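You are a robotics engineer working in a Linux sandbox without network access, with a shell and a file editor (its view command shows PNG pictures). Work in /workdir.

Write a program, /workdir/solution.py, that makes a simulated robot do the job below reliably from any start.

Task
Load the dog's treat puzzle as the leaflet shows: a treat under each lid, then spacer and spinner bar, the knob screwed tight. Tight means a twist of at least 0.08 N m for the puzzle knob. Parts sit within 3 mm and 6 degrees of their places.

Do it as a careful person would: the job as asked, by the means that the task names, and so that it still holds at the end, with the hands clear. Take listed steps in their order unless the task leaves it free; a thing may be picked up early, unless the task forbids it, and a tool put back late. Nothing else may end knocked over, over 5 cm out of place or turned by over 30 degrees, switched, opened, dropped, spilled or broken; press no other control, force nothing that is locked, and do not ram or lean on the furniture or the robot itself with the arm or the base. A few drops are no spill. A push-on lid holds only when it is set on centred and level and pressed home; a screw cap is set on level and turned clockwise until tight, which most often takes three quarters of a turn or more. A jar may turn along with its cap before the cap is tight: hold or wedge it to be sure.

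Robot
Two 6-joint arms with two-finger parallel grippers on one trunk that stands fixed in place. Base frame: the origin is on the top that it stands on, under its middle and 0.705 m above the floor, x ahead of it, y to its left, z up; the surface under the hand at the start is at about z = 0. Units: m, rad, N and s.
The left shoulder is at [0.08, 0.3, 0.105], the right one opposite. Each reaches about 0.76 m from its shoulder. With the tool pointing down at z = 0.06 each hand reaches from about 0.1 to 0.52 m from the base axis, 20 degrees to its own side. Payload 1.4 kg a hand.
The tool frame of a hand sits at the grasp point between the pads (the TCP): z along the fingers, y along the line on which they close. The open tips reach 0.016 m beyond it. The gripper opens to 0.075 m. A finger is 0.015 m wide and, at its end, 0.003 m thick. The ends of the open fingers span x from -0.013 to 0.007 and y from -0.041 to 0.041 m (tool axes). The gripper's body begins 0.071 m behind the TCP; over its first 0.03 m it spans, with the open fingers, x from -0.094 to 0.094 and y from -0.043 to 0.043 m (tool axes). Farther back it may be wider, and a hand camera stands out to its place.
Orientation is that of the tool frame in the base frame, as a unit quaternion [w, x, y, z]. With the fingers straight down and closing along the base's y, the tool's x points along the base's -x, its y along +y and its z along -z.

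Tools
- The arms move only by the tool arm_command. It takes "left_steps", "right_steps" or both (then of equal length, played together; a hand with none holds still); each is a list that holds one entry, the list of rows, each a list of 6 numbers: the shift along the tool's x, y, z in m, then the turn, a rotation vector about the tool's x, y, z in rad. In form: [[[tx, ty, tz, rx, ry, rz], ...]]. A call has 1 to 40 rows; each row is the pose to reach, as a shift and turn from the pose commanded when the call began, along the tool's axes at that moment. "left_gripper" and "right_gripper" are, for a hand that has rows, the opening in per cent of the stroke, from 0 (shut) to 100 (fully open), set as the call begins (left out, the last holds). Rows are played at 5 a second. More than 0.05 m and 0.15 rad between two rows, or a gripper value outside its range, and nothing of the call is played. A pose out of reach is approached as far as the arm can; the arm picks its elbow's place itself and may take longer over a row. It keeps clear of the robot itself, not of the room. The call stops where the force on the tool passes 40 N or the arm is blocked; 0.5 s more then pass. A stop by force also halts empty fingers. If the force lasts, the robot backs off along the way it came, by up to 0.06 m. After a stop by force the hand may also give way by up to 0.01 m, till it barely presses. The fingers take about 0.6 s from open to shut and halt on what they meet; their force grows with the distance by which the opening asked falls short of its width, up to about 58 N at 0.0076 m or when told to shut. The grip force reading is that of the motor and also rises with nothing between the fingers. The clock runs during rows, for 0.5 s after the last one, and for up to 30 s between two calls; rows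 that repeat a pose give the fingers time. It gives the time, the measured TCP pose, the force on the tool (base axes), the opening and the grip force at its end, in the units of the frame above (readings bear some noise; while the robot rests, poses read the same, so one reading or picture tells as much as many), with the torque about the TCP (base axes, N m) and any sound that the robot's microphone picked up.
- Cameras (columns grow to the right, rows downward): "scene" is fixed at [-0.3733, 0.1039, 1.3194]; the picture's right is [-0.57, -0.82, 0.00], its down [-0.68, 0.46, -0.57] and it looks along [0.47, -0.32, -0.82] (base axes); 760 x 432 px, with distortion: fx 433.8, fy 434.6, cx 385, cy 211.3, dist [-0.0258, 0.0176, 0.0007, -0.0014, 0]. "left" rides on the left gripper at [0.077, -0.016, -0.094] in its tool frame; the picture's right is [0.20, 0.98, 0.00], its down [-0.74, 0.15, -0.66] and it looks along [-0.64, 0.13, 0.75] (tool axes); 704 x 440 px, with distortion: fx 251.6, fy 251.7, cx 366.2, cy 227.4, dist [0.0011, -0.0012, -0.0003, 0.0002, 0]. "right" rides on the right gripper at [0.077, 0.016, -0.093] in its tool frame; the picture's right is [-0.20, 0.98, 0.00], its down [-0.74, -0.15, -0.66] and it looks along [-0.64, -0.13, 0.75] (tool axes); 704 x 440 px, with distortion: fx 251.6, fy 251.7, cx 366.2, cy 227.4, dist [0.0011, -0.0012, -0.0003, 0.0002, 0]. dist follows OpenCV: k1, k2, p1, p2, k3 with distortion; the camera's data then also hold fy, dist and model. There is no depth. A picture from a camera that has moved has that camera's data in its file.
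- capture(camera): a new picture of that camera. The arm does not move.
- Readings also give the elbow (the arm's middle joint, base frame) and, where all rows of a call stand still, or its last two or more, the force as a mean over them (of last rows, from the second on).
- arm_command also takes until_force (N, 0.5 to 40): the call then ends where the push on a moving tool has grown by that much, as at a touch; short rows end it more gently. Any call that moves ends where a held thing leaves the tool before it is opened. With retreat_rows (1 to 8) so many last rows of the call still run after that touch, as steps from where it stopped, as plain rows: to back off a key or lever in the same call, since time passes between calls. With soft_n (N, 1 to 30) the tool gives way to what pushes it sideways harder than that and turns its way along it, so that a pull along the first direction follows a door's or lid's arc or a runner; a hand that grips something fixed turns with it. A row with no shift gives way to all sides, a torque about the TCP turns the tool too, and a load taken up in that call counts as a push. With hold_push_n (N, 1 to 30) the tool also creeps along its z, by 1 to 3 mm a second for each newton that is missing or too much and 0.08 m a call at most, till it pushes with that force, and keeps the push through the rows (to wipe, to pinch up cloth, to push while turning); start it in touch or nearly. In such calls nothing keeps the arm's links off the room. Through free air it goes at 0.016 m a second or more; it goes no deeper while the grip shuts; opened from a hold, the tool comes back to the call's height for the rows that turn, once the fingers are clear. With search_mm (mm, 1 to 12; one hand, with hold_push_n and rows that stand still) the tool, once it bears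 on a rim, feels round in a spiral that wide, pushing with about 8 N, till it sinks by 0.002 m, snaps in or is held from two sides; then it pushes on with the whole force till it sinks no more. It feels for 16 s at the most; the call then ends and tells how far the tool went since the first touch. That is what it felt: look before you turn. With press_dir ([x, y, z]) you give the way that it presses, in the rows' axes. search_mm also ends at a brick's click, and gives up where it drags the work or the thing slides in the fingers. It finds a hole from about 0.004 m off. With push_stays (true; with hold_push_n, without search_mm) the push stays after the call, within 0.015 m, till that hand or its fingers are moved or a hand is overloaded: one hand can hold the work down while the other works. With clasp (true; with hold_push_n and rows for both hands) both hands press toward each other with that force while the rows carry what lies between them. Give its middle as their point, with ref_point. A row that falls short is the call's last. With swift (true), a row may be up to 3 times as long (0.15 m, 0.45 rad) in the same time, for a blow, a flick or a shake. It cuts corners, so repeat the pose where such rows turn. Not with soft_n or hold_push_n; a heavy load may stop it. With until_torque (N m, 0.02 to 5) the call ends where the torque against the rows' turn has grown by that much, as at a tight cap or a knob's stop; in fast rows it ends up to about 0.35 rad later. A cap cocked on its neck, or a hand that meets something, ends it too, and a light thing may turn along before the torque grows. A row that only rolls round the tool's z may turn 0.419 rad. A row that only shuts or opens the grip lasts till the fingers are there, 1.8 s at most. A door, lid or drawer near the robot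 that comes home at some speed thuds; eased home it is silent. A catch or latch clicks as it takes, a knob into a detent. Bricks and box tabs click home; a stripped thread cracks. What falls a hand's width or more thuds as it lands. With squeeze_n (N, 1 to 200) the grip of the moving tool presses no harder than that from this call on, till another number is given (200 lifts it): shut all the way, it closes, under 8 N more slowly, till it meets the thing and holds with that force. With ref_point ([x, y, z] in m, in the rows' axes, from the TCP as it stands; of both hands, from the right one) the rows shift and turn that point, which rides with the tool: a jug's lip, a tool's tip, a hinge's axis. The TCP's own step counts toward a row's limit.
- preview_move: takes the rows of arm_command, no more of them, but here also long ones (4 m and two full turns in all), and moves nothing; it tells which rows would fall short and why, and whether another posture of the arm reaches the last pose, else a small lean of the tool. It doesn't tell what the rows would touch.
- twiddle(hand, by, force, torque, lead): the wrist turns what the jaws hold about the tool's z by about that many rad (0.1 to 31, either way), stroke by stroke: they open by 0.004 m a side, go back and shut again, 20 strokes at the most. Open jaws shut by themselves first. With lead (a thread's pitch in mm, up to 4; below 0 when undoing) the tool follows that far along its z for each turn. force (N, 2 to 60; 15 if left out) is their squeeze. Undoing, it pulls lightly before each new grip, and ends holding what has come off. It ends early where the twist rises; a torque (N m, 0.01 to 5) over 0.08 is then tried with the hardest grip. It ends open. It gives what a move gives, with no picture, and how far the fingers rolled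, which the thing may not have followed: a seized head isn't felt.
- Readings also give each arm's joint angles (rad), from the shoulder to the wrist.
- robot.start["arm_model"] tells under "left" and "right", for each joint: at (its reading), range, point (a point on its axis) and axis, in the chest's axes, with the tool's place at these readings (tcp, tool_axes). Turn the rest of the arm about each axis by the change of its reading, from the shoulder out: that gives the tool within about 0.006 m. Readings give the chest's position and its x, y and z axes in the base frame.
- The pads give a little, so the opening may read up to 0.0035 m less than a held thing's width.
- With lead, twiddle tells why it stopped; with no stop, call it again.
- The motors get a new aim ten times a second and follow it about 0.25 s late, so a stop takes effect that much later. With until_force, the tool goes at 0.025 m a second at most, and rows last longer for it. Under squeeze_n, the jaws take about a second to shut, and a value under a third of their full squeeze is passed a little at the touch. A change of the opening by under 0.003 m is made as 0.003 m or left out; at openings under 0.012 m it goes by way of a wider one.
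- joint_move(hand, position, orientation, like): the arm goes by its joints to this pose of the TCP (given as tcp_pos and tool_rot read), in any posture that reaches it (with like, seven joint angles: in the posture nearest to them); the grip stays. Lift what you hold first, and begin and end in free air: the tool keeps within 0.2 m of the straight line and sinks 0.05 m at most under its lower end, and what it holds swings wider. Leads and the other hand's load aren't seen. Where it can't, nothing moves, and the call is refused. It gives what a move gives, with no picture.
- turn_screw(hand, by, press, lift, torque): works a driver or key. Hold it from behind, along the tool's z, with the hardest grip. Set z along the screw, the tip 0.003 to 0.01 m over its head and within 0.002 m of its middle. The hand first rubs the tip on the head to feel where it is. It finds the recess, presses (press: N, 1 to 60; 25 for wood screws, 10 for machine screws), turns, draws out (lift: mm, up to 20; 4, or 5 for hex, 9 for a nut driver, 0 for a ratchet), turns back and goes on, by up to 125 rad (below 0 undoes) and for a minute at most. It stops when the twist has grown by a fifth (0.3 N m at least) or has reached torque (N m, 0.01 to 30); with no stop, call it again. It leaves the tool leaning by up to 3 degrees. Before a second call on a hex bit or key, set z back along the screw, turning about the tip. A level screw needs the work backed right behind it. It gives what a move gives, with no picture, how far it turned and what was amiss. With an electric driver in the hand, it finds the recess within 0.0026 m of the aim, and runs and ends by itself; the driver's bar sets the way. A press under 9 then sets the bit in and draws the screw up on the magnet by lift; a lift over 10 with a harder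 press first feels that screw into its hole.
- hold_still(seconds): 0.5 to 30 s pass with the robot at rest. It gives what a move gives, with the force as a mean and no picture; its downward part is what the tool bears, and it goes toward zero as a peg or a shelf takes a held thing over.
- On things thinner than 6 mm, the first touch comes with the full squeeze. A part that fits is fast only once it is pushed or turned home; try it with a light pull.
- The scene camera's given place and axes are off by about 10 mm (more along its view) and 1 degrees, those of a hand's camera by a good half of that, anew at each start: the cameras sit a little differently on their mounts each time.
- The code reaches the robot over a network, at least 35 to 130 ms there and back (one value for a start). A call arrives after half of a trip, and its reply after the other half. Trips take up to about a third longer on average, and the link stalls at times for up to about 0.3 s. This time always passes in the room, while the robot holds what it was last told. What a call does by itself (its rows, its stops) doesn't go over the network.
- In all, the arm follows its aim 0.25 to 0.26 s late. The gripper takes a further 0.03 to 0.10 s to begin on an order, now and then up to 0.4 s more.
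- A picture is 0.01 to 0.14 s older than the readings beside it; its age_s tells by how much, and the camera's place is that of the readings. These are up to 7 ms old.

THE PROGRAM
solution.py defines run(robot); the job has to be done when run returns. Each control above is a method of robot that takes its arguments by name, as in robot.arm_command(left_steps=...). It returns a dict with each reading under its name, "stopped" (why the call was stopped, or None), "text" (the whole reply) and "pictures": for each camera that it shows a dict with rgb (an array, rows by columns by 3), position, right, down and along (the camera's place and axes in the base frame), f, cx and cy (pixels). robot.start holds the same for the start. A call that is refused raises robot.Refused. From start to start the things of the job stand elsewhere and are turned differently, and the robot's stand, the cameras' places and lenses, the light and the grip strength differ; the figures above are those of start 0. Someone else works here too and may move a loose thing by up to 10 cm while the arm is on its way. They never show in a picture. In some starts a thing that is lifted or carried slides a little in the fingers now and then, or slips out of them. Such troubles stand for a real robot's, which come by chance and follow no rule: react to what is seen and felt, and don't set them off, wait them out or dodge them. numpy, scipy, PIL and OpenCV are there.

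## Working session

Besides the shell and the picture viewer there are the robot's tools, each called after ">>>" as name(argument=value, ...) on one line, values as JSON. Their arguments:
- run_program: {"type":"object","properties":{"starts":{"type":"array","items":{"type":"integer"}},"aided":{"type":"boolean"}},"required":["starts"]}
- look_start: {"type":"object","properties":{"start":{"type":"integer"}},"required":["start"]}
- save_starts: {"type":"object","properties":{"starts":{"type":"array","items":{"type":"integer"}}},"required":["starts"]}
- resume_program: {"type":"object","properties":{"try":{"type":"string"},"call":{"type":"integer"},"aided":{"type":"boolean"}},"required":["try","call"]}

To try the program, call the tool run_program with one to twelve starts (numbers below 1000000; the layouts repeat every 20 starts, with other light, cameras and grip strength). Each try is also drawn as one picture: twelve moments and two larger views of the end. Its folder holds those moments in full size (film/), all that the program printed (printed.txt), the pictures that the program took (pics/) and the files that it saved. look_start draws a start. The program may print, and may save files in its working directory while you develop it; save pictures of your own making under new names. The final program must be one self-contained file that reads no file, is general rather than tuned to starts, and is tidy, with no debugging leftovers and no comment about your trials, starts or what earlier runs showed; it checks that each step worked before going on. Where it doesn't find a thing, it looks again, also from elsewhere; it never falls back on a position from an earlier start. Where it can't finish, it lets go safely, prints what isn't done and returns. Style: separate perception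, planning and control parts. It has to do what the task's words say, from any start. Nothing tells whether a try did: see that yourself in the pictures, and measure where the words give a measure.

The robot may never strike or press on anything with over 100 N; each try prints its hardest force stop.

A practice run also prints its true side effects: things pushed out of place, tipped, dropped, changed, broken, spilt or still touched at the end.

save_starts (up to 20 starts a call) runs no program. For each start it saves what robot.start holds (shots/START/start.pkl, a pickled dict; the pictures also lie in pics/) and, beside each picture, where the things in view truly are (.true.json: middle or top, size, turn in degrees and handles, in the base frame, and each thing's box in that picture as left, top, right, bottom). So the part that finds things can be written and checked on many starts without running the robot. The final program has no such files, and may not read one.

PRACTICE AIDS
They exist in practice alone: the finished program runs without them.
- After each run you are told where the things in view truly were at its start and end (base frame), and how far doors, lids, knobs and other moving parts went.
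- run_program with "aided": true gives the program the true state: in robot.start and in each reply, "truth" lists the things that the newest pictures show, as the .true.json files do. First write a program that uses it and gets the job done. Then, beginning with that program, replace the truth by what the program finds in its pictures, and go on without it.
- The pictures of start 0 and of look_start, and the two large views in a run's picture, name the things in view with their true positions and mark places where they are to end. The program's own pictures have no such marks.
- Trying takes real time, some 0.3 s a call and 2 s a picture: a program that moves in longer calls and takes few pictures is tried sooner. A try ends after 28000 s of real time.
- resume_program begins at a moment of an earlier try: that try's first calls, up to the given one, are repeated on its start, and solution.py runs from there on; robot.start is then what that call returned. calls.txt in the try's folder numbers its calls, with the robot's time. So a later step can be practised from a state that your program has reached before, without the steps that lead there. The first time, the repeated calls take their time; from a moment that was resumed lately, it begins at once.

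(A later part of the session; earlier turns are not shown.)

```bash
cd /workdir && cat src/60_control.py src/50_planning.py
```

```text
# ----------------------------------------------------------------------------
# Control: moving an arm
# ----------------------------------------------------------------------------

class Setback(Exception):
    """A step has gone wrong, but may be tried again."""


class Arm:
    """Moves one arm along joint paths, making up for the friction and the play in its joints."""

    FRICTION = np.array([4.0, 13.0, 10.0, 9.0, 5.5, 7.0]) * 1e-3    # rad by which a joint trails its command
    PLAY = np.radians([0.17, 0.05, 0.05, 0.05, 0.05, 0.05])         # by which a link trails its joint's reading
    DEAD_BAND = np.array([0.8, 1.5, 1.2, 1.2, 1.5, 4.0]) * 1e-3     # smaller moves are not worth making
    RUN_UP = np.array([11.0, 4.0, 4.0, 4.0, 6.0, 8.0]) * 1e-3       # enough to take up friction and play

    def __init__(self, robot, calibration, side):
        self.robot, self.calibration, self.side, self.model = robot, calibration, side, calibration.arms[side]
        self.reply = robot.start
        self.angles = self.model.solve(tool_reading(self.reply, side))
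        self.command = self.model.forward(self.angles)      # the pose that the robot was last told
        self.goal = self.angles                             # the joint angles that this was meant to give
        self.leads = np.array([-self.FRICTION, self.FRICTION])
        self.play = np.zeros(6)
        self.trim = np.zeros(6)             # what the latest picture adds to the calibration
        self.offset = np.zeros(6)           # how far beyond a pose the joints must aim to settle at it
        self.load = None
        self.cast = np.ones(3)              # of the hand camera's colours

    @property
    def joints(self):
        return self.angles - self.play

    @property
    def tool(self):
        return self.calibration.tool(self.side, self.joints + self.trim)

    @property
    def opening(self):
        return self.reply[self.side + "_gripper_width"]

    @property
    def holds(self):
        return self.load is not None and self.opening > self.load.kind.width - 6 * MM

    def note(self, angles):
        self.play = np.clip(self.play + angles - self.angles, -self.PLAY, self.PLAY)
        self.angles = angles

    def take(self, reply):
        self.reply = reply
        self.note(self.model.solve(tool_reading(reply, self.side)))
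        if reply["stopped"]:
            self.command, self.goal = self.model.forward(self.angles), self.joints
            raise Setback(reply["stopped"])

    def sync(self):
        """Make sure of the commanded pose by naming it outright; the hand must be in free air."""
        tool = self.model.forward(self.angles + self.leads.mean(axis=0))
        x, y, z, w = Rotation.from_matrix(tool[:3, :3]).as_quat().tolist()
        try:
            reply = self.robot.joint_move(hand=self.side, position=tool[:3, 3].tolist(), orientation=[w, x, y, z],
                                          like=list(self.reply[self.side + "_joint angles"]))
        except self.robot.Refused:
            return
        self.command = tool
        self.take(reply)

    def send(self, rows, **options):
        """Play rows of joint commands, in as many calls and with as many rows between as the limits demand."""
        tools = []
        for tool in self.model.forward(np.clip(rows, self.model.limits[:, 0] + 0.003, self.model.limits[:, 1] - 0.003)):
            last = tools[-1] if tools else self.command
            shift, spin = np.linalg.norm(step_between(last, tool).reshape(2, 3), axis=1)
            tools += list(between(last, tool, 1 + int(max(shift / 0.048, spin / 0.145))))
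        while tools:
            steps = inverse(self.command) @ np.array(tools[:40])
            steps = np.c_[steps[:, :3, 3], rotvec_of(steps[:, :3, :3])]
            count = np.argmax(np.r_[np.linalg.norm(steps[:, 3:], axis=1), 9.0] > 2.8)
            self.command, tools = tools[count - 1], tools[count:]
            self.take(self.robot.arm_command(**{self.side + "_steps": [steps[:count].tolist()]}, **options))

    def paced(self, path, pace):
        """Rows along a joint path, easing in and out; at a pace of 1 they are nearly as long as they may be."""
        fine = np.concatenate([np.linspace(a, b, 8, endpoint=False) for a, b in zip(path, path[1:])] + [path[-1:]])
        tools = self.model.forward(fine)
        shift = np.linalg.norm(np.diff(tools[:, :3, 3], axis=0), axis=1)
        spin = np.linalg.norm(rotvec_of(np.swapaxes(tools[:-1, :3, :3], 1, 2) @ tools[1:, :3, :3]), axis=1)
        effort = np.r_[0.0, np.cumsum(np.maximum(shift / 0.04, spin / 0.125) + 1e-9)]
        speeds = np.zeros(0)
        while speeds.sum() < effort[-1]:
            rank = np.arange(1, len(speeds) + 2)
            speeds = np.minimum(pace, np.minimum(0.35 * rank, 0.25 * rank[::-1]))
        marks = np.cumsum(speeds) / speeds.sum() * effort[-1]
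        return np.array([np.interp(marks, effort, column) for column in fine.T]).T

    def drive(self, start, rows, **options):
        """Play rows of joint angles, leading each joint by as much as it trails. Returns the way that each last ran."""
        path = np.vstack([start, rows])
        ways = np.sign(np.diff(path, axis=0)) * (np.ptp(path, axis=0) > self.DEAD_BAND)
        sag, plays = self.leads.mean(axis=0), np.where(ways == 0, self.play, ways * self.PLAY)
        commands = rows + plays + sag + ways * (self.leads[1] - sag)
        if len(rows) > 3:
            self.play, self.angles = plays[-3], self.joints + plays[-3]
        self.goal = rows[-1]
        self.send(np.vstack([commands, commands[-1], rows[-1] + plays[-1] + sag]), **options)
        self.play = np.where(np.ptp(path, axis=0) > 0.01, plays[-1], self.play)
        return ways[-1]

    def follow(self, path, pace=1.0, touching=False, **options):
        """Go through these joint waypoints. A move in free air teaches how far the joints trail."""
        path = np.vstack([self.joints, path])
        way = self.drive(path[0], self.paced(path, pace), **options)
        if not touching:
            usual = np.array([-self.FRICTION, self.FRICTION])
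            self.leads = usual + (self.leads - usual) * np.exp(-np.abs(path[-1] - path[0]).max())
            short = np.clip(self.goal + way * self.PLAY - self.angles, -0.006, 0.006)
            self.leads += np.array([way < 0, way > 0]) * 0.6 * short

    def line(self, poses):
        """Joint angles along straight lines through these tool poses, as far as they are in reach."""
        line = np.concatenate([between(a, b, 1 + int(pose_gap(a, b) / 0.01)) for a, b in zip(poses, poses[1:])])
        joints = self.calibration.joints(self.side, np.r_[poses[:1], line])
        joints = joints[np.cumsum(np.isnan(joints).any(axis=1)) == 0]
        if len(joints) < 2:
            raise Setback("the way is out of the arm's reach")
        return joints

    def glide(self, tools, pace=0.5, **options):
        """Go in straight lines through these tool poses."""
        self.follow(self.line([self.tool, *tools])[1:] - self.trim, pace, **options)

    def settle(self, tool):
        """Come down to a nearby pose with each joint running the same way every time, so that its miss repeats."""
        goal, *_, higher = self.line([tool, shifted(tool, 4 * MM * UP)]) + self.offset
        run_up = higher - goal + self.RUN_UP * np.where(higher - goal > 0.1 * self.DEAD_BAND, 1.0, -1.0)
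        self.drive(self.joints, goal + np.outer([0.95, 1.0, 0.55, 0.2, 0.0], run_up))
        self.play = -np.sign(run_up) * self.PLAY

    def note_miss(self):
        """Learn from the latest picture by how much the arm has missed the pose at which it was to settle."""
        self.offset = self.goal - self.joints - self.trim

    def descend(self, distance, pace=0.12):
        """Carry the last move on, straight down."""
        above = self.calibration.tool(self.side, self.goal - self.offset)
        line = self.line([above, shifted(above, -distance * UP)])
        self.drive(self.goal, self.paced(self.goal + line - line[0], pace))

    def twist(self, tools, torque):
        """Turn the hand through these poses; tell whether it has met this much torque on the way."""
        try:
            self.glide(tools, 1.0, touching=True, until_torque=torque)
        except Setback:
            if "torque" not in (self.reply["stopped"] or ""):
                raise
            return True
        return False

    def reach(self, tool, tolerance, tries=3):
        """Bring the TCP to a nearby pose, correcting till it is within the tolerance."""
        for _ in range(tries):
            if np.linalg.norm(self.tool[:3, 3] - tool[:3, 3]) > tolerance or pose_gap(self.tool, tool) > 3 * MM:
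                self.glide([tool], 0.3)

    def fingers(self, opening):
        return {self.side + "_gripper": float(np.clip(100 * opening / FULL_OPENING, 0.0, 100.0))}

    def stay(self, rows=1, **options):
        self.take(self.robot.arm_command(**{self.side + "_steps": [[[0.0] * 6] * rows]}, **options))

    def grip(self, squeeze):
        self.stay(2, squeeze_n=squeeze, **self.fingers(0.0))

    def let_go(self, opening):
        self.load = None
        self.stay(2, **self.fingers(opening))

    def snapshot(self):
        """A picture from the hand's camera, taken once the arm has come to rest."""
        for _ in range(3):
            picture = self.robot.capture(camera=self.side)["pictures"][self.side]
            angles = self.calibration.joints_behind(self.side, picture)
            creep = pose_gap(*self.model.forward([angles, self.angles]))
            self.note(angles)
            if creep < 1.2 * MM:
                break
            self.take(self.robot.hold_still(seconds=0.5))
        return Snapshot(picture, self.cast, self.side, self.joints, self.opening, self.load)

    def trust(self, view):
        """Take the tool to be where this picture, the latest, has placed it."""
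        self.trim = np.nan_to_num(self.calibration.joints(self.side, view.tool) - view.joints)


# ----------------------------------------------------------------------------
# Planning
# ----------------------------------------------------------------------------

LEANS = np.radians(np.arange(-78, 79, 6))
APPROACH = 50 * MM          # from how far back along its fingers the hand comes to a grasp
GRIP_ROOM = 18 * MM         # how much wider than a part the fingers are on the way to it
WORK_WIDTH = 0.55           # beyond this distance to either side of the puzzle other things may stand
CLUTTER_HEIGHT = 0.22       # how tall those may be
COMFORT = np.array([3, 10, 8, 10, 15]) * MM     # wanted clearance from floor, furniture, stand, small things, clutter


def leaning(yaw, lean):
    """Tool axes with the fingers down, leaning by this angle toward the direction of the yaw."""
    return turn_z(yaw) @ turn(np.multiply.outer(lean, [0.0, -1.0, 0.0])) @ DOWN


def grasps(kind):
    """Tool poses in a part's frame, by yaw and lean."""
    rot = leaning(YAWS[:, None], LEANS)
    return pose(rot, kind.hold * UP - kind.depth * rot[..., 2])


def backed(tools, distance):
    return shifted(tools, -distance * tools[..., :3, 2])


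def lowered(kind, frame, level):
    """The part's pose moved up or down until it touches this level."""
    return shifted(frame, (level - apply(frame, kind.shape.corners)[:, 2].min()) * UP)


def symmetries(kind):
    """Turns about a part's axis that leave it the same."""
    return pose(turn_z(YAWS[::len(YAWS) // kind.turns if kind.turns else 1]))


@lru_cache(maxsize=None)
def hand(side, opening):
    return Shape(gripper(opening).solids[:4] + [BODY, CAMERAS[side], WRIST])


@lru_cache(maxsize=None)
def blades(opening):
    return Shape(gripper(opening).solids[:2])


class Surroundings:
    """What one hand has to keep clear of at the moment."""

    def __init__(self, scene, side, other_tool, apart_from=None):
        self.side, self.scene, self.arm = side, scene, scene.calibration.arms[side]
        other_hand = apply(other_tool, np.r_[PALM.corners, CAMERAS[side].corners, [[0, 0, 0.02]]])
        self.furniture = [(Solid(np.r_[other_hand, other_hand + 0.2 * UP] / MM), np.eye(4))]
        self.points = np.zeros((0, 3))
        if scene.stage is not None:
            self.furniture += [(BLOCK, scene.puzzle), (LEAFLET.solids[0], scene.stage)]
            small = [(task.kind.shape, scene.puzzle @ place) for task, place in scene.fitted.items()]
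            small += [(Shape([POST]), scene.puzzle)]
            small += [(thing.kind.shape, thing.pose) for thing in scene.loose() if thing is not apart_from]
            self.points = np.concatenate([apply(frame, shape.skin) for shape, frame in small])

    def clearances(self, joints, opening, load=None):
        """Distances (n, 5) of the hand and its load from the floor, furniture, stand, small things and clutter."""
        tools, shape = self.scene.calibration.tool(self.side, joints), hand(self.side, round(opening, 3))
        bodies = [(solid, np.eye(4)) for solid in shape.solids]
        skin = np.r_[shape.skin[shape.skin[:, 2] > -15 * MM], shape.skin[::3], shape.corners]
        if load:
            bodies += [(solid, load.pose) for solid in load.kind.shape.solids]
            skin = np.r_[skin, apply(load.pose, load.kind.shape.skin[::2])]
        margin = np.clip(-skin[:, 2] / 10, 0.0, 6 * MM)
        true, read = apply(tools, skin), apply(self.arm.forward(joints), skin)
        floor = true[..., 2] - self.scene.floor.height(true)
        furniture = np.min([solid.distance(apply(inverse(frame), true)) for solid, frame in self.furniture], axis=0)
        stand = np.full(floor.shape, 1.0)
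        for solid in STAND:
            near = solid.distance(tools[:, :3, 3]) < 0.16
            stand[near] = np.minimum(stand[near], np.minimum(solid.distance(true[near]), solid.distance(read[near])))
        points = self.points[np.any(gap_xy(self.points[:, None], tools[::8, :3, 3]) < 0.17, axis=1)]
        small = np.min([solid.distance(apply(inverse(tools @ frame), points)).min(axis=1, initial=1.0)
                        - 5 * MM * (solid in shape.solids[4:]) for solid, frame in bodies], axis=0)
        aside = 0.0 if self.scene.stage is None else np.abs(apply(inverse(self.scene.stage), true)[..., 1])
        clutter = np.maximum(WORK_WIDTH - aside, true[..., 2] - CLUTTER_HEIGHT).min(axis=1)
        return np.c_[np.min(np.array([floor, furniture, stand]) - margin, axis=2).T, small, clutter]

    def strain(self, joints):
        """How awkward postures are for the arm; infinite out of its reach."""
        low, high = self.arm.limits.T + np.array([[0, 0, 0.5, 0, 0, 0], [0] * 6])
        room = np.minimum(joints - low, high - joints)
        cost = np.sum(np.clip(1.0 - room / [0.3, 0.3, 0.4, 0.15, 0.3, 0.3], 0.0, None) ** 2, axis=-1)
        cost += 0.1 * joints[..., 5] ** 2 + 0.5 * (joints[..., 4] - np.pi / 2) ** 2
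        return np.where(np.all(room > 0.03, axis=-1), cost, np.inf)

    def cost(self, tools, opening, hovers=None):
< truncated lines 292-321 >
    # Where, along the tool's x and y, a part is tried in turn till it goes in.
    PECKS = np.array([[0, 0], [0, 0], [1.5, 0], [-1.5, 0], [0, 1.5], [0, -1.5], [3, 0], [-3, 0]]) * MM

    def __init__(self, scene, tool_of):
        self.scene, self.tool_of = scene, tool_of
        self.barred = []        # (side, tool pose) where the arm did not get to
        self.lookouts = []      # tool poses from which a hand has looked for something

    def surroundings(self, side, apart_from=None):
        other = SIDES[1 - SIDES.index(side)]
        return Surroundings(self.scene, side, self.parked(other), apart_from)

    def station(self, side, azimuth, radius, height, lean):
        """A tool pose in cylinder coordinates round the arm's foot; the azimuth counts outward."""
        yaw = np.radians(azimuth if side == "left" else -azimuth)
        place = self.scene.calibration.arms[side].base + turn_z(yaw) @ [radius, 0.0, height]
        return pose(leaning(yaw, np.radians(lean)), place)

    def parked(self, side):
        return self.station(side, 25, 0.18, 0.17, 14)

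    def unbarred(self, side, tools):
        cost = np.zeros(tools.shape[:-2])
        for tool in [tool for arm, tool in self.barred if arm == side]:
            cost += 4.0 * (pose_gap(tools, tool) < 0.03)
        return cost

    def lookout(self, point, distance, sides=SIDES):
        """The best hand and tool pose for seeing this point from this far, in a new way: (side, pose), or None."""
        spot = np.array([77 * MM, 0.0, -94 * MM]) + distance * np.array([-0.4, 0.0, 0.92])
        rot = leaning(YAWS[:, None], np.radians(np.arange(0, 37, 6)))
        tools, options = pose(rot, point - rot @ spot), []
        for side in sides:
            cost = self.surroundings(side).cost(tools, FULL_OPENING, shifted(tools, 5 * MM * UP))
            cost += self.unbarred(side, tools) + 0.5 * pose_gap(tools, self.tool_of(side))
            cost += sum(2.0 * np.exp(-(pose_gap(tools, tool) / 0.08) ** 2) for tool in self.lookouts)
            options.append((cost.min(), side, tools.reshape(-1, 4, 4)[cost.argmin()]))
        cost, side, tool = min(options, key=lambda option: option[0])
        if not np.isfinite(cost):
            return None
        self.lookouts.append(tool)
        return side, tool

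    def search_places(self, last):
        """Points to look at for a part that was last at this one: twice there, then all round the puzzle."""
        grid = at_height(np.mgrid[-0.16:0.25:0.18, -0.45:0.5:0.18].reshape(2, -1).T, -0.02)
        grid = sorted(apply(self.scene.stage, grid), key=lambda point: gap_xy(point, last))
        return [np.r_[last[:2], 0.02]] * 2 + grid

    def pick_costs(self, around, kind, part):
        """Tool poses for gripping a part at this pose, raised as the floor demands, and their costs."""
        tools, opening = part @ grasps(kind), kind.width + GRIP_ROOM
        tips = apply(tools, blades(round(opening, 3)).corners)
        lack = np.clip(np.max(self.scene.floor.height(tips) + COMFORT[0] - tips[..., 2], axis=-1), 0.0, 5 * MM)
        tools = shifted(tools, lack[..., None] * UP)
        cost = around.cost(tools, opening, backed(tools, APPROACH)) + self.unbarred(around.side, tools)
        if kind.flats:
            askew = np.abs(wrap(YAWS, 2 * np.pi / kind.flats))[:, None]
            cost += np.where(askew < 0.01, 0.0, 1.5 + 3.0 * askew if kind is TREAT else np.inf)
        return tools, cost + (lack / (4 * MM)) ** 2 + 0.5 * LEANS ** 2

    def place_costs(self, around, task):
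        """The cost of fitting the part in the puzzle, for each grasp."""
        kind, place = task.kind, self.scene.puzzle @ task.place
        tools = shifted(place, task.release * UP) @ grasps(kind)
        cost = around.cost(tools, kind.width + 10 * MM, shifted(tools, (task.entry - task.release + 0.015) * UP))
        cost += self.unbarred(around.side, tools) + (3.0 if task.entry > 0.012 and kind is not TREAT else 1.0) * LEANS ** 2
        step = len(YAWS) // len(symmetries(kind))
        cost = np.tile(cost.reshape(-1, step, len(LEANS)).min(axis=0), (len(YAWS) // step, 1))
        if kind is KNOB:
            cost[:, np.abs(LEANS) > 0.01] = np.inf
        return cost

    def ways_to_take(self, thing):
        """Poses that a part may be treated as having, each with a cost for how far it is from the true one."""
        ways = [(thing.pose, 0.0)]
        if thing.kind is SPACER and tilt_of(thing.pose) > 1.0:
            ways.append((thing.pose @ pose(turn([np.pi, 0.0, 0.0])), 0.0))
        if thing.kind is BAR:
            ways += [(thing.pose @ pose(turn([roll, 0.0, 0.0])), 25 * abs(roll))
                     for roll in (-0.26, -0.13, 0.13, 0.26)]
        return ways

    def transfer(self, thing, task, inertia=0.4):
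        """The best way to get a part to its place, or a step nearer to it; None if there is no way.

        The inertia makes grasps cheaper over which a hand already hovers."""
        kind = thing.kind
        around = {side: self.surroundings(side, thing) for side in SIDES}
        places = {side: self.place_costs(around[side], task) for side in SIDES}
        picks, options = [], []
        for side in SIDES:
            for part, awry in self.ways_to_take(thing):
                tools, cost = self.pick_costs(around[side], kind, part)
                cost += awry + inertia * (np.minimum(pose_gap(backed(tools, APPROACH), self.tool_of(side)) / 0.08, 1.0) - 1.0)
                if np.isfinite(cost).any():
                    picks.append((side, part, tools, cost))
                    total = cost + places[side] + 2.0 * awry
                    options.append(Transfer(total.min(), side, tools.reshape(-1, 4, 4)[total.argmin()], part))
        if options and min(option.cost for option in options) > self.RELAY_COST + 1.0:
            options += self.relays(thing, around, picks, places)
        return min((option for option in options if np.isfinite(option.cost)), key=lambda o: o.cost, default=None)

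    def relays(self, thing, around, picks, places):
        """Ways to set a part down on a flat spot from which one of the hands can take it on."""
        kind, count, options = thing.kind, len(YAWS), []
        turned = (np.arange(count)[:, None] + np.arange(count)) % count     # by the part's yaw and the grasp's
        tilt = np.abs(LEANS[:, None] - LEANS) / np.radians(kind.topple + 0.01)
        tilt = np.where(tilt <= 1.0, 5.0 * tilt ** 2, np.inf)
        givers = {side for side, *_ in picks}
        takers = [side for side in SIDES if np.isfinite(places[side]).any()]
        for spot, level, flat in self.spots(thing, [(giver, taker) for giver in givers for taker in takers]):
            there = {side: self.pick_costs(around[side], kind, spot)[1][turned] for side in {*givers, *takers}}
            onward = np.min([(there[side] + places[side]).min(axis=(1, 2)) for side in takers], axis=0)
            onward = np.where(flat, np.minimum(onward, 30.0), np.inf)
            for side, part, tools, cost in picks:
                total = cost[:, :, None] + there[side][:, :, None] + tilt + onward[:, None, None, None]
                yaw, grasp, lean, end = np.unravel_index(total.argmin(), total.shape)
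                goal = spot @ pose(turn_z(YAWS[yaw])) @ grasps(kind)[grasp, end] @ inverse(grasps(kind)[grasp, lean])
                way = gap_xy(spot[:3, 3], thing.place)
                options.append(Transfer(total.min() + self.RELAY_COST + way, side, tools[grasp, lean], part,
                                        lowered(kind, goal, level), level))
        return options

    def spots(self, thing, pairs):
        """Free spots that suit these pairs of hands: the part's pose there, their level, and its fitting yaws."""
        scene, kind = self.scene, thing.kind
        grid = at_height(np.mgrid[0.12:0.48:0.02, -0.5:0.5:0.02].reshape(2, -1).T, 0.0)
        bottom = kind.shape.skin[kind.shape.skin[:, 2] < 1 * MM - kind.foot][::2, :2]
        footprint = apply(pose(turn_z(YAWS)), at_height(np.r_[bottom + 12 * MM * unit(bottom), ring(22 * MM, 12)], 0.0))
        points = grid[:, None, None] + footprint
        table, board = (share.min(axis=2) for share in scene.floor.shares(points))
        flat = (np.maximum(table, board) > 0.6) & ~scene.over_puzzle(points, 15 * MM).any(axis=2)
        for other in scene.loose():
            if other is not thing:
                flat &= gap_xy(points, other.place).min(axis=2) > np.abs(other.kind.patch).max() + 25 * MM
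        chosen = []
        for pair in pairs:
            rank = sum((gap_xy(grid, scene.calibration.arms[side].base) - 0.3) ** 2 for side in pair)
            rank = rank + 0.02 * gap_xy(grid, thing.place) + np.where(flat.any(axis=1), 0.01 - 0.01 * flat.mean(1), np.inf)
            for _ in range(5):
                if np.isfinite(rank.min()):
                    chosen.append(rank.argmin())
                    rank[gap_xy(grid, grid[chosen[-1]]) < 0.05] = np.inf
        for index in set(chosen):
            level = BOARD_HEIGHT * (board[index].max() > table[index].max())
            yield pose(pos=grid[index] + (level + kind.foot) * UP), level, flat[index]

    def best_goal(self, side, load, goals, lift):
        """Which of these poses for a held part suits the hand best; None if none will do."""
        tools = goals @ inverse(load.pose)
        cost = self.surroundings(side).cost(tools, load.kind.width + 10 * MM, shifted(tools, lift * UP))
        cost += self.unbarred(side, tools)
        return cost.argmin() if np.isfinite(cost.min()) else None

    def way_out(self, tool, load):
        """Tool poses that lead into free air, and take a held part off the post."""
        if load is None:
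            return [shifted(tool, 3 * MM * UP), backed(shifted(tool, 3 * MM * UP), 0.025)]
        part, rise = (tool @ load.pose)[:3, 3], 0.015
        if gap_xy(part, self.scene.puzzle[:3, 3]) < 0.02:
            rise = max(rise, PUZZLE_HEIGHT + POST_TOP + 0.01 + load.kind.foot - part[2])
        return [shifted(tool, rise * UP), backed(shifted(tool, rise * UP), 0.02)]

    def put_aside(self, side, load, tool):
        """A pose in which to set a held part down, as upright as can be, and the level there."""
        kind, around, options = load.kind, self.surroundings(side), []
        leans = np.radians(np.arange(-36, 37, 6))
        tools = pose(leaning(YAWS[:, None], leans))
        parts = tools @ load.pose
        for spot, level, flat in self.spots(Thing(kind, tool @ load.pose, None), [(side, side)]):
            place = spot[:3, 3] - parts[..., :3, 3]
            place[..., 2] = level - apply(parts, kind.shape.corners)[..., 2].min(axis=-1)
            yaws = np.round(np.arctan2(parts[..., 1, 0], parts[..., 0, 0]) / YAWS[1]).astype(int)
            cost = around.cost(shifted(tools, place + 2 * MM * UP), kind.width + GRIP_ROOM) + 10 * tilt_of(parts)
            cost = np.where(flat[yaws], cost, np.inf)
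            options.append((cost.min(), shifted(parts, place).reshape(-1, 4, 4)[cost.argmin()], level))
        cost, part, level = min(options, key=lambda option: option[0], default=(np.inf, None, None))
        return (part, level) if np.isfinite(cost) else None

    def spin(self, bar, goal):
        """The hand, and its grasp in the bar's frame, for turning the bar on the post to this goal; or None."""
        grips = np.concatenate([shifted(grasps(BAR)[::len(YAWS) // 2], [x, 0.0, 0.0]) for x in (-0.042, 0.042)])
        options = []
        for side in SIDES:
            around = self.surroundings(side)
            cost = around.cost(bar @ grips, BAR.width + GRIP_ROOM, backed(bar @ grips, APPROACH))
            cost += around.strain(self.scene.calibration.joints(side, goal @ grips)) + self.unbarred(side, bar @ grips)
            options.append((cost.min(), side, grips.reshape(-1, 4, 4)[cost.argmin()]))
        cost, side, grip = min(options, key=lambda option: option[0])
        return (side, grip) if np.isfinite(cost) else None

    def wound(self, tool, angles):
        """The tool's pose turned clockwise round the post by each of these angles."""
        return self.scene.puzzle @ pose(turn_z(-np.asarray(angles))) @ inverse(self.scene.puzzle) @ tool

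    def stroke(self, side, knob):
        """The tool poses of the longest clockwise stroke that this hand can make with the knob, and their cost."""
        tools = knob @ grasps(KNOB)[:, len(LEANS) // 2]
        cost = self.surroundings(side).cost(shifted(tools, 5 * MM * UP), KNOB.width + GRIP_ROOM)
        roll = self.scene.calibration.joints(side, tools)[:, 5]
        order = (np.argmin(np.nan_to_num(np.abs(roll), nan=9.0)) + np.arange(9, -10, -1)) % len(YAWS)
        able = np.isfinite(cost[order]) & (roll[order] > -1.9) & (roll[order] < 1.72)
        order = max(np.split(order, np.nonzero(np.diff(able))[0] + 1), key=lambda run: np.isin(run, order[able]).sum())
        return tools[order], cost[order].mean() + 50.0 / len(order)

    def route(self, side, start, goal, opening, load):
        """A short way in joint space that keeps well clear of everything; None if there is none."""
        around, calibration = self.surroundings(side), self.scene.calibration
        highs = calibration.joints(side, np.array([self.station(side, 0, 0.22, 0.2, 16),
                                                   self.station(side, 0, 0.4, 0.26, 36)]))

        def exits(joints):
            return [joints] + [joints + share * np.r_[0.0, (high - joints)[1:5], 0.0]
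                               for high in highs for share in (0.25, 0.55, 1.0)]

        def length(path):
            return np.linalg.norm(np.diff(path, axis=0) * [1, 1, 1, 0.6, 0.6, 0.3], axis=1).sum()

        best = (0.02, None)
        for path in sorted((np.array([start, a, b, goal]) for a in exits(start) for b in exits(goal)), key=length):
            joints = np.concatenate([np.linspace(a, b, 2 + int(np.abs(b - a).max() / 0.06))
                                     for a, b in zip(path, path[1:])])
            room = around.clearances(joints, opening, load) - [0.03, 0.0, -0.012, 0.0, 0.0]
            places = calibration.tool(side, joints)[:, :3, 3]
            wanted = np.minimum(room[0] + 0.35 * np.linalg.norm(places - places[0], axis=1)[:, None],
                                room[-1] + 0.35 * np.linalg.norm(places - places[-1], axis=1)[:, None])
            lack = np.max(np.minimum(wanted - 3 * MM, 0.025) - room)
            if lack <= 0.0:
                return path[1:]
            if lack < best[0]:
                best = (lack, path[1:])
        return best[1]

    def sink(self, task, tool, opening):
        """How much lower than at this pose the fingers can reach into the task's well."""
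        edges = [np.linspace(*edge, 60) for solid in blades(round(opening, 3)).solids for edge in solid.edges]
        points = apply(inverse(self.scene.puzzle) @ tool, np.concatenate(edges))
        return points[task.cavity.distance(points) > -1.5 * MM, 2].min() - 1.5 * MM
```

```bash
cd /workdir && cat src/40_scene.py src/90_dev.py
```

```text
# ----------------------------------------------------------------------------
# Perception: what stands where
# ----------------------------------------------------------------------------

SEARCH_AREA = np.array([0.32, 0.6])     # half sizes of the area round the puzzle in which parts are sought
CLOSE = 0.23                            # a look from nearer than this is a close one
SURE = 0.4                              # the support with which a match is believed


@dataclass(eq=False)
class Thing:
    """A part that lies about."""

    kind: Kind
    pose: np.ndarray
    spread: np.ndarray
    sighting: np.ndarray = None     # the pose before it is taken to rest on something
    evidence: float = 0.0
    seen_in: View = None            # the latest close look that showed it well
    tries: int = 0                  # how often a hand has gone to look at it, or has failed to grip it

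    @property
    def place(self):
        return self.pose[:3, 3]


class Load:
    """A held part. A Kalman filter tracks its pose in the tool's frame, and how far pictures misjudge that."""

    CREEP = spread_of(0.1 * MM, 0.15)
    SLIDE = spread_of([2 * MM, 0.3 * MM, 3 * MM], [1.0, 8.0, 2.0])
    SEEN = np.c_[np.eye(6), np.eye(6)]

    def __init__(self, kind, held, tilt, eye):
        sight, (depth, skew) = unit(held[:3, 3] - eye), kind.misjudged
        bias = turned_spread(held[:3, :3], spread_of(0.15 * MM, [skew, skew, 0.5]))
        bias[:3, :3] += depth ** 2 * np.outer(sight, sight)
        grasped = turned_spread(held[:3, :3], spread_of(0.0, [tilt, tilt, 10.0])) + spread_of([MM, 0.4 * MM, MM], 0.0)
        self.kind, self.pose, self.bias = kind, held, np.zeros(6)
        self.spread, self.noise = block_diag(grasped, bias), bias / 4 + spread_of(0.1 * MM, 0.3)

    @property
    def apparent(self):
        """The pose that a picture should show, and its covariance."""
        return nudged(self.pose, self.bias), self.SEEN @ self.spread @ self.SEEN.T + self.noise

    def weight(self, slope, information):
        return np.linalg.solve(np.eye(len(slope)) + information @ slope @ self.spread @ slope.T, information)

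    def update(self, slope, information, step):
        gain = self.spread @ slope.T @ self.weight(slope, information)
        change, self.spread = gain @ step, self.spread - gain @ slope @ self.spread
        self.pose, self.bias = nudged(self.pose, change[:6]), self.bias + change[6:]

    def seen(self, frame, information):
        """Take in a picture's match; one that surprises means that the part has slid."""
        step = step_between(self.apparent[0], frame)
        information = np.linalg.solve(np.eye(6) + information @ self.noise, information)
        self.spread[:6, :6] += self.CREEP
        if step @ self.weight(self.SEEN, information) @ step > 16.0:
            self.spread[:6, :6] += self.SLIDE
        self.update(self.SEEN, information, step)

    def felt(self, up, rise):
        """Take in a touch which shows the part to be this much higher; up is in the tool's axes."""
        self.update(np.r_[up, np.zeros(9)][None], np.array([[(0.7 * MM) ** -2]]), np.array([rise]))


class Snapshot(View):
    """A hand camera's picture, with the state of that hand."""

    def __init__(self, picture, cast, side, joints, opening, load):
        super().__init__(picture, None, cast)
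        self.side, self.joints, self.load = side, joints, load
        self.opening = FULL_OPENING if opening > FULL_OPENING - 1 * MM else round(opening, 3)
        self.tool, self.located = None, False


class Floor:
    """A map of where the pictures have shown the bare table, and where a white board."""

    CELL = 5 * MM
    CORNER = np.array([-0.1, -0.95])

    def __init__(self):
        cells = np.moveaxis(np.mgrid[:160, :380], 0, -1) * self.CELL + self.CORNER
        self.points = np.dstack([cells, np.full(cells.shape[:2], BOARD_HEIGHT / 2)])
        self.votes = np.zeros(cells.shape[:2] + (3,))

    def add(self, view):
        pixels = view.project(self.points)
        seen = view.frames(pixels) & (gap_xy(self.points, view.eye) < 2.2 * view.eye[2])
        column, row = np.moveaxis(np.where(seen[..., None], pixels, 0).astype(int), -1, 0)
        seen &= view.open_pixels()[row, column]
        weight = seen * np.minimum(0.015 / np.sum((self.points - view.eye) ** 2, axis=-1), 0.4)
        tones = view.colours(pixels)
        votes = np.dstack([np.ones(seen.shape), TABLE.likeness(tones), WHITE.likeness(tones)])
        self.votes += weight[..., None] * (votes - self.votes)

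    def shares(self, points):
        """How much each point has looked like the table, and how much like a board."""
        cells = np.round((points[..., :2] - self.CORNER) / self.CELL).astype(int)
        votes = self.votes[tuple(np.moveaxis(np.clip(cells, 0, np.array(self.votes.shape[:2]) - 1), -1, 0))]
        return votes[..., 1] / (votes[..., 0] + 0.005), votes[..., 2] / (votes[..., 0] + 0.005)

    def height(self, points):
        table, board = self.shares(points)
        return BOARD_HEIGHT * (board > 0.7 * table + 0.05)


class Scene:
    """All that is known about the things, kept up to date from the hand cameras' pictures."""

    def __init__(self, start):
        self.calibration, self.floor = Calibration(start), Floor()
        self.stage = None       # where the puzzle first stood; the leaflet and the boards stand round that
        self.candidates = []    # what looks like the parts that still lie about
        self.fitted = {}        # by task, the poses in the puzzle's frame of the parts that are in it

    @property
    def puzzle(self):
        return self.calibration.puzzle

    def missing(self, kind):
        return sum(task.kind is kind and task not in self.fitted for task in STEPS)

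    def put(self, task):
        """Note that the task's part is in the puzzle."""
        self.fitted[task] = shifted(task.place, (task.kind is KNOB) * task.release * UP)
        middle = (self.puzzle @ task.place)[:3, 3]
        self.candidates = [thing for thing in self.candidates
                           if thing.kind is not task.kind or gap_xy(thing.place, middle) > 20 * MM]

    def expect(self, kind, frame):
        """Note that a part should have come to lie at about this pose."""
        self.candidates.append(Thing(kind, frame, spread_of(8 * MM, 15.0), frame, 0.5))

    def dropped(self, kind, point):
        """Note that a part has fallen from this point."""
        level = PUZZLE_HEIGHT if self.over_puzzle(point[None])[0] else self.floor.height(point)
        self.expect(kind, pose(pos=np.r_[point[:2], level + kind.foot]))

    def picked(self, thing, held, side):
        """Note that a part at this pose in the tool's frame has been gripped, and return it as a load."""
        self.candidates = [other for other in self.candidates if other is not thing]
        held = shifted(held, -apply(held, [thing.kind.hold * UP])[0] * [0, 1, 0])     # the fingers centre it
        return Load(thing.kind, held, 1.0 if tilt_of(thing.pose) < 0.03 else 5.0, self.calibration.seat(side)[:3, 3])

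    def ranked(self, kind):
        return sorted((thing for thing in self.candidates if thing.kind is kind), key=lambda thing: -thing.evidence)

    def loose(self):
        return [thing for kind in KINDS for thing in self.ranked(kind)[:self.missing(kind)]]

    def over_puzzle(self, points, margin=0.0):
        return np.all(np.abs(apply(inverse(self.puzzle), points)[..., :2]) < BLOCK.corners[:, :2].max(0) + margin, -1)

    def aim(self, view, camera=None):
        """Give a picture its camera's pose, and the things that may hide others in it."""
        view.camera = self.calibration.camera(view.side, view.joints) if camera is None else camera
        view.tool = view.camera @ inverse(self.calibration.seat(view.side))
        view.screens = [(gripper(view.opening), view.tool)]
        if view.load:
            view.screens.append((view.load.kind.shape, view.tool @ view.load.pose))
        if self.stage is not None:
            view.screens += [(PUZZLE, self.puzzle), (LEAFLET, self.stage)]
            view.screens += [(task.kind.shape, self.puzzle @ place) for task, place in self.fitted.items()]

    def learn_seat(self, view):
        """Refine how the camera sits on the hand, from the fingers in its picture."""
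        def measure(tool, spread):
            match = fit(view, gripper(view.opening), tool, spread)
            return match if match.support > SURE else None

        self.aim(view)
        self.calibration.learn_seat(view.side, view.joints, measure)

    def find_puzzle(self, view):
        """Search a whole picture for the puzzle, and go by what it shows if it is there."""
        self.aim(view)
        view.screens = view.screens[:2 if view.load else 1]
        search = spread_of([12 * MM, 12 * MM, 2 * MM], [0.5, 0.5, 5.0])
        matches = [fit(view, PUZZLE, guess, search + self.calibration.doubt(view.side, view.joints, guess))
                   for guess in guess_puzzle(view)]
        best = max(matches, key=lambda match: match.support * match.count, default=None)
        if best is None or best.support < 0.65 or best.count < 80 or best.share < 0.4:
            return False
        self.calibration.place_puzzle(best.pose)
        self.calibration.learn_arm(view.side, view.joints, lambda *_: best)
        if self.stage is None:
            self.stage = self.puzzle
        return True

    def locate(self, view):
        """Refine the calibration and this picture's camera pose on the puzzle, if that shows."""
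        def measure(puzzle, spread):
            match = fit(view, PUZZLE, puzzle, 2 * spread)
            if match.support < 0.7:
                wider = fit(view, PUZZLE, puzzle, 2 * spread + spread_of(3 * MM, 0.7))
                match = wider if wider.support > match.support + 0.05 else match
            return match if match.support > 0.55 and match.count > 50 else None

        self.aim(view)
        camera = self.calibration.learn_arm(view.side, view.joints, measure)
        self.aim(view, camera)
        view.located = camera is not None

    def searchable(self, points):
        inside = np.all(np.abs(apply(inverse(self.stage), points)[:, :2]) < SEARCH_AREA, axis=1)
        for arm in self.calibration.arms.values():
            inside &= np.any(np.abs(points - arm.base)[:, :2] > [0.045, 0.11], axis=1)
        return inside & (gap_xy(points, np.zeros(2)) > 0.06)

    def scan(self, view, kinds=KINDS, strayed=()):
        """Take in the loose parts that a picture shows, and doubt those that it should show.

        The kinds that have strayed are also sought on top of the puzzle."""
        self.floor.add(view)
        plans = [(Plan(view, BOARD_HEIGHT / 2 + 13.5 * MM, 3 * MM, allowed=self.searchable), BOARD_HEIGHT / 2)]
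        if strayed and view.located:
            plans += [(Plan(view, PUZZLE_HEIGHT + 13.5 * MM, 3 * MM, allowed=self.over_puzzle, own=PUZZLE),
                       PUZZLE_HEIGHT)]
        for kind in filter(self.missing, kinds):
            known = [thing for thing in self.ranked(kind) if view.shows(thing.place[None])[0]]
            matches = [self.follow(view, thing) for thing in known]
            matches += [self.examine(view, kind, place, yaw, level) for plan, level in plans[:1 + (kind in strayed)]
                        for place, yaw in guess_parts(plan, kind, self.missing(kind) + 2)]
            apart, shown = max(0.8 * kind.width, 0.7 * np.abs(kind.patch).max()), []
            taken = [(self.puzzle @ place)[:3, 3] for task, place in self.fitted.items()
                     if task.kind is kind or (kind is SPACER and task.kind is not TREAT)]
            for match in sorted(matches, key=lambda match: -match.support * np.sqrt(match.share)):
                if all(gap_xy(match.pose[:3, 3], spot) > apart for spot in taken):
                    taken.append(match.pose[:3, 3])
                    shown.append(self.record(view, kind, match, apart))
            for thing in known:
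                thing.evidence *= 1.0 if thing in shown else 0.6
        self.candidates = [thing for thing in self.candidates if thing.evidence > 0.15]

    def follow(self, view, thing):
        return fit(view, thing.kind.shape, thing.pose, spread_of(4 * MM, 6.0))

    def examine(self, view, kind, place, yaw, level):
        """The best match of a part that a patch at this place may belong to."""
        ray = (place - view.eye) / (place[2] - view.eye[2])
        place = view.eye + ray * (kind.foot + level - view.eye[2])
        height = (5 * MM) ** 2 + self.calibration.doubt(view.side, view.joints, pose(pos=place))[2, 2]
        doubt = np.outer(ray, ray) * height + np.diag([5 * MM, 5 * MM, 2 * MM]) ** 2
        match = fit_part(view, kind, place, doubt, postures(kind, yaw))
        if kind in LIDS.values():
            match.support = max(match.support, 0.35)    # nothing else on the table has a lid's colour
        return match

    def record(self, view, kind, match, apart):
        """Add a match to what is known of the part at that place, and return that part."""
        distance = np.linalg.norm(match.pose[:3, 3] - view.eye)
        weight = np.clip((0.16 / distance) ** 2, 0.25, 0.8) * match.share
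        thing = next((thing for thing in self.ranked(kind) if gap_xy(thing.place, match.pose[:3, 3]) < apart), None)
        start, spread = match.pose, spread_of(8 * MM, 15.0)
        if thing is None:
            thing = Thing(kind, start, spread, start, 0.8 * match.support * np.sqrt(match.share))
            self.candidates.append(thing)
        else:
            thing.evidence += weight * (match.support - thing.evidence)
            if match.support < SURE or match.share < 0.5 or (thing.seen_in and distance > CLOSE):
                return thing
            earlier, doubt = pose(start[:3, :3], thing.sighting[:3, 3]), spread.copy()
            doubt[:3, :3] = thing.spread[:3, :3]
            if blend(earlier, doubt, match)[2] < 16.0:
                start, spread = earlier, doubt
        thing.sighting, thing.spread, _ = blend(start, spread, match)
        thing.spread = thing.spread + spread_of(1.0 * MM + distance / 300, 1.5 + 5 * distance)
        thing.pose = self.rested(thing)
        if match.support >= SURE and match.share >= 0.5 and distance < CLOSE:
            thing.seen_in = view
        return thing

    def rested(self, thing):
        """The likeliest pose of a sighted part, given that it rests on the table, a board or the puzzle."""
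        frame, kind = thing.sighting, thing.kind
        if self.over_puzzle(frame[None, :3, 3])[0]:
            levels = [(PUZZLE_HEIGHT, 1.0)]
        else:
            around = frame[:2, 3] + ring(kind.width + 8 * MM, 16)
            table, board = (share.mean() + 0.02 for share in self.floor.shares(around))
            levels = [(0.0, table / (table + board)), (BOARD_HEIGHT, board / (table + board))]
        options = [(30.0, frame)]
        for level, chance in levels:
            upright = pose(turn_z(yaw_of(frame)), np.r_[frame[:2, 3], level + kind.foot])
            leaning = shifted(frame, (level - apply(frame, kind.shape.corners)[:, 2].min()) * UP)
            for rest, doubt, rarity in [(upright, spread_of([9, 9, 0.7 * MM], [0.3, 0.3, 999]), 0.0),
                                        (leaning, spread_of([9, 9, 2.0 * MM], 999), 9.0)]:
                found, _, surprise = blend(frame, thing.spread, Match(rest, np.linalg.inv(doubt)))
                options.append((surprise + rarity - 2 * np.log(chance), found))
        return min(options, key=lambda option: option[0])[1]

    def track_load(self, view):
        """Refine the pose of the held part from a picture; tell whether it showed."""
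        load, rot = view.load, view.tool[:3, :3]
        start, spread = load.apparent
        start, shape = view.tool @ start, load.kind.shape
        match = fit(view, shape, start, turned_spread(rot, spread + Load.SLIDE / 2))
        if match.support < 0.55:
            wider = fit(view, shape, start, turned_spread(rot, spread + 5 * Load.SLIDE))
            match = wider if wider.support > match.support + 0.08 else match
        if match.support < SURE:
            return False
        load.seen(inverse(view.tool) @ match.pose, turned_spread(rot.T, match.information))
        self.aim(view, view.camera)
        return True

    def measure(self, view, kind, place, spin=4.0):
        """Match a part that should lie at this place in the puzzle's frame; the match's pose is in that frame."""
        match = fit(view, kind.shape, self.puzzle @ place, spread_of([2 * MM, 2 * MM, 3 * MM], [4.0, 4.0, spin]))
        match.pose = inverse(self.puzzle) @ match.pose
        return match

    def shows_treat(self, view, task):
        """Whether a treat is to be seen through the mouth of the task's well."""
        points = task.place[:3, 3] + at_height(np.mgrid[-30:30, -30:30].reshape(2, -1).T * MM, TREAT.foot)
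        eye = apply(inverse(self.puzzle), [view.eye])[0]
        mouth = points + (eye - points) * points[:, 2:] / (points[:, 2:] - eye[2])
        inside = np.maximum(task.cavity.distance(points), task.cavity.distance(mouth)) < -1 * MM
        points = apply(self.puzzle, points)
        treat = BROWN.likeness(view.colours(view.project(points))) > 0.7
        return np.sum(treat & inside & view.shows(points, PUZZLE)) > 100

    def shows_in_place(self, view, task):
        """Whether a picture shows the task's part in the puzzle."""
        if task.kind is TREAT:
            return self.shows_treat(view, task)
        if task.kind in (BAR, KNOB):
            return (self.bar_yaw if task.kind is BAR else self.knob_height)(view, task) is not None
        match = self.measure(view, task.kind, task.place)
        shift, spin = step_between(task.place, match.pose).reshape(2, 3)
        return (match.support > 0.5 and match.share > 0.3 and np.hypot(*shift[:2]) < 2.5 * MM and shift[2] < 3 * MM
                and np.linalg.norm(spin[:3 if task.kind.turns else 2]) < np.radians(5.0))

    def bar_yaw(self, view, task):
        """By how much the bar on the post is turned out of its place; None if the picture does not show it there."""
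        best = self.measure(view, BAR, self.fitted.get(task, task.place))
        if best.support < 0.55:
            matches = [self.measure(view, BAR, pose(turn_z(yaw)) @ task.place, 8.0) for yaw in YAWS[:len(YAWS) // 2]]
            best = max([best] + matches, key=lambda match: match.support)
        if best.support < SURE or best.share < 0.3 or np.linalg.norm((best.pose - task.place)[:3, 3]) > 6 * MM:
            return None
        return wrap(yaw_of(best.pose) - yaw_of(task.place), np.pi)

    def knob_height(self, view, task):
        """How far the knob on the post stands above its seat; None if the picture does not show it there."""
        place = self.fitted.get(task, shifted(task.place, task.release * UP))
        match = max((self.measure(view, KNOB, pose(turn_z(yaw)) @ place, 8.0) for yaw in YAWS[:2]),
                    key=lambda match: match.support)
        if match.support < SURE or match.share < 0.3:
            return None
        middle = match.pose[:3, 3]
        sight = middle - apply(inverse(self.puzzle), [view.eye])[0]
        return middle[2] - sight[2] * (middle[:2] @ sight[:2]) / (sight[:2] @ sight[:2]) - task.place[2, 3]


# ---- development wrapper (not part of the final program) ----
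import pickle, traceback, io, time as _time
ONLY = None
LIMIT = 1250
LOG = []
NAMES = {'treat': 'dog treat', 'spacer': 'wooden spacer', 'knob': 'puzzle knob'}
class OutOfTime(BaseException): pass
class Rec:
    def __init__(s, robot):
        s.r, s.start, s.Refused, s.n, s.t, s.truth, s.cpu = robot, robot.start, robot.Refused, 0, 0.0, [], _time.process_time()
        s.spent = 0.0
    def __getattr__(s, name):
        def call(**a):
            if s.t > LIMIT: raise OutOfTime
            s.n += 1; s.spent += _time.process_time() - s.cpu
            try: r = getattr(s.r, name)(**a)
            except s.Refused as e:
                say('REFUSED', name, e); LOG.append(dict(ev='refused', n=s.n, name=name, args=a, why=str(e))); raise
            k = {x: y for x, y in r.items() if x != 'pictures'}
            k['pictures'] = {c: {x: y for x, y in p.items() if x != 'rgb'} for c, p in r.get('pictures', {}).items()}
            LOG.append(dict(ev='call', n=s.n, name=name, args=a, reply=k))
            s.t = r.get('time', s.t)
            if name == 'capture': s.truth = r.get('truth', [])
            if r.get('stopped'): say('STOPPED', name, r['stopped'])
            s.cpu = _time.process_time()
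            return r
        return call
REC = None
TRACE = []
def say(*a):
    TRACE.append(' '.join(map(str, ('%3d %3.0fs' % (REC.n, REC.t), *a))))
    if LIVE: print(TRACE[-1])
LIVE = False
def mm(v): return '[' + ' '.join('%.1f' % (1e3 * x) for x in v) + ']'
def dg(v): return '[' + ' '.join('%.1f' % np.degrees(x) for x in np.atleast_1d(v)) + ']'
def off_truth(kind, frame):
    c = [t for t in REC.truth if t['name'] == NAMES.get(kind.name, kind.name)]
    if not c: return ''
    t = min(c, key=lambda t: np.linalg.norm(np.array(t['centre']) - frame[:3, 3]))
    return 'err %s yaw %s tilt %.0f/%s' % (mm(frame[:3, 3] - t['centre']), dg(wrap(yaw_of(frame) - np.radians(t['yaw']), 2 * np.pi / kind.turns)) if kind.turns else '-', np.degrees(tilt_of(frame)), round(t.get('tilt', 0)))
def hook(cls, name, after=None, before=None):
    f = getattr(cls, name)
    def g(*a, **k):
        if before: before(*a, **k)
        r = f(*a, **k)
        if after: after(r, *a, **k)
        return r
    setattr(cls, name, g)
def _look(v, job, arm, *a, **k):
    v.n = REC.n
    LOG.append(dict(ev='look', n=REC.n, side=arm.side, camera=v.camera, tool=v.tool, joints=v.joints, opening=v.opening, located=v.located, surprise=getattr(job.scene.calibration, 'surprise', 0), puzzle=job.scene.puzzle, trim=arm.trim,
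                    load=v.load and (v.load.kind.name, v.load.pose), fitted=[(t.kind.name, p) for t, p in job.scene.fitted.items()], stage=job.scene.stage, truth=REC.truth))
def _seen(load, frame, information): LOG.append(dict(ev='seen', n=REC.n, kind=load.kind.name, raw=frame, information=information, prior=load.pose, bias=load.bias, spread=load.spread.copy()))
def _track(ok, sc, v, *a, **k):
    LOG.append(dict(ev='load', n=REC.n, ok=ok, kind=v.load.kind.name, pose=v.load.pose, spread=v.load.spread.copy()))
    P = inverse(sc.puzzle) @ v.tool @ v.load.pose
    say('  load', ok, 'loc', v.located and round(sc.calibration.surprise), 'hand', mm(v.load.pose[:3, 3]), 'bias', mm(v.load.bias[:3]), 'puz', mm(P[:3, 3]), 'tilt', dg(tilt_of(P)), 'w %.1f' % (v.opening * 1e3), off_truth(v.load.kind, v.tool @ v.load.pose))
def _puz(sc):
    t = [t for t in REC.truth if t['name'] == 'treat puzzle']
    return 'puzzle %s %s' % (mm(sc.puzzle[:3, 3]), dg(yaw_of(sc.puzzle))) + (' true %s %s' % (t[0]['centre'][:2], t[0]['yaw']) if t else '')
def _survey(_, job):
    say('surveyed', _puz(job.scene))
    for k in KINDS: say('   ', k.name, [(mm(t.place), round(float(t.evidence), 2)) for t in job.scene.ranked(k)[:job.scene.missing(k) + 1]])
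def _setback(s, *a): Exception.__init__(s, *a); say('SETBACK', *a)
def _drive(_, arm, start, rows, **k):
    LOG.append(dict(ev='follow', n=REC.n, side=arm.side, start=start, goal=arm.goal, got=arm.joints, angles=arm.angles, leads=arm.leads.copy()))
def _transfer(p, pl, th, task, *a):
    say('  plan', p and (p.side, round(float(p.cost), 1), 'lean', dg(np.arccos(min(1, -p.tool[2, 2]))), 'relay' if p.level is not None else ''), mm(th.place), 'ev %.2f' % th.evidence, off_truth(th.kind, th.pose))
def _measure(m, sc, v, kind, place, *a):
    if m.support > 0.3 or kind is not BAR: say('  measured', kind.name, 'sup %.2f share %.2f' % (m.support, m.share), mm(step_between(place, m.pose)[:3]), dg(step_between(place, m.pose)[3:]), off_truth(kind, sc.puzzle @ m.pose))
def _torque(arm): return arm.reply[arm.side + '_wrist_torque'][2]
hook(Job, 'look', _look); hook(Scene, 'track_load', _track); hook(Load, 'seen', before=_seen); hook(Job, 'survey', _survey); hook(Arm, 'drive', _drive); hook(Planner, 'transfer', _transfer); hook(Scene, 'measure', _measure)
hook(Job, 'persist', before=lambda job, action, task: say('== TASK', action.__name__, task.name))
hook(Arm, 'grip', lambda _, arm, *a: say('  grip w %.1f f %.1f' % (arm.opening * 1e3, arm.reply[arm.side + '_finger_force'])))
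hook(Arm, 'descend', lambda _, arm, d, *a: say('  descended %.1f' % (1e3 * d), 'F', arm.reply[arm.side + '_wrist_force']))
hook(Arm, 'twist', lambda r, arm, *a: say('  twist', r, 'j6 %.2f' % arm.angles[5], 'Tz', _torque(arm)))
hook(Load, 'felt', before=lambda load, up, rise: say('  PECK felt %.1f' % (1e3 * rise)))
hook(Job, 'firm_twist', lambda r, job, arm: say('  firm', r, [e['reply'][arm.side + '_wrist_torque'][2] for e in LOG if e['ev'] == 'call' and e['name'] != 'capture'][-5:]))
hook(Job, 'look_at', before=lambda job, p, d, *a: say('  look_at', mm(p), '%.2f' % d))
hook(Job, 'set_down', before=lambda job, arm, p, l: say('  set_down', mm(p[:3, 3]), dg(tilt_of(p))))
hook(Job, 'recover', before=lambda job: say('  recover'))
hook(Scene, 'shows_in_place', lambda r, sc, v, task: say('  in place', task.name, r))
hook(Scene, 'bar_yaw', lambda r, *a: say('  bar yaw', r is not None and dg(r)))
hook(Scene, 'knob_height', lambda r, *a: say('  knob height', r is not None and mm([r])))
hook(Scene, 'find_puzzle', lambda r, sc, v: r and say('  found', _puz(sc)))
Setback.__init__ = _setback
if ONLY: STEPS = [t for t in STEPS if any(o in t.name for o in ONLY)]
_run = run
def run(robot):
    global REC
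    REC = Rec(robot)
    try: _run(REC)
    except OutOfTime: print('OUT OF TIME')
    except Exception: print(traceback.format_exc())
    print('END %.0f s, compute %.0f s, %d setbacks, %d pecks' % (REC.t, REC.spent, sum('SETBACK' in l and 'torque' not in l for l in TRACE), sum('PECK' in l for l in TRACE)))
    open('trace.txt', 'w').write('\n'.join(TRACE) + '\n')
    start = {k: v for k, v in robot.start.items() if k != 'pictures'}
    start['pictures'] = {c: {x: y for x, y in p.items() if x != 'rgb'} for c, p in robot.start['pictures'].items()}
    pickle.dump((start, LOG), open('log.pkl', 'wb'))
```

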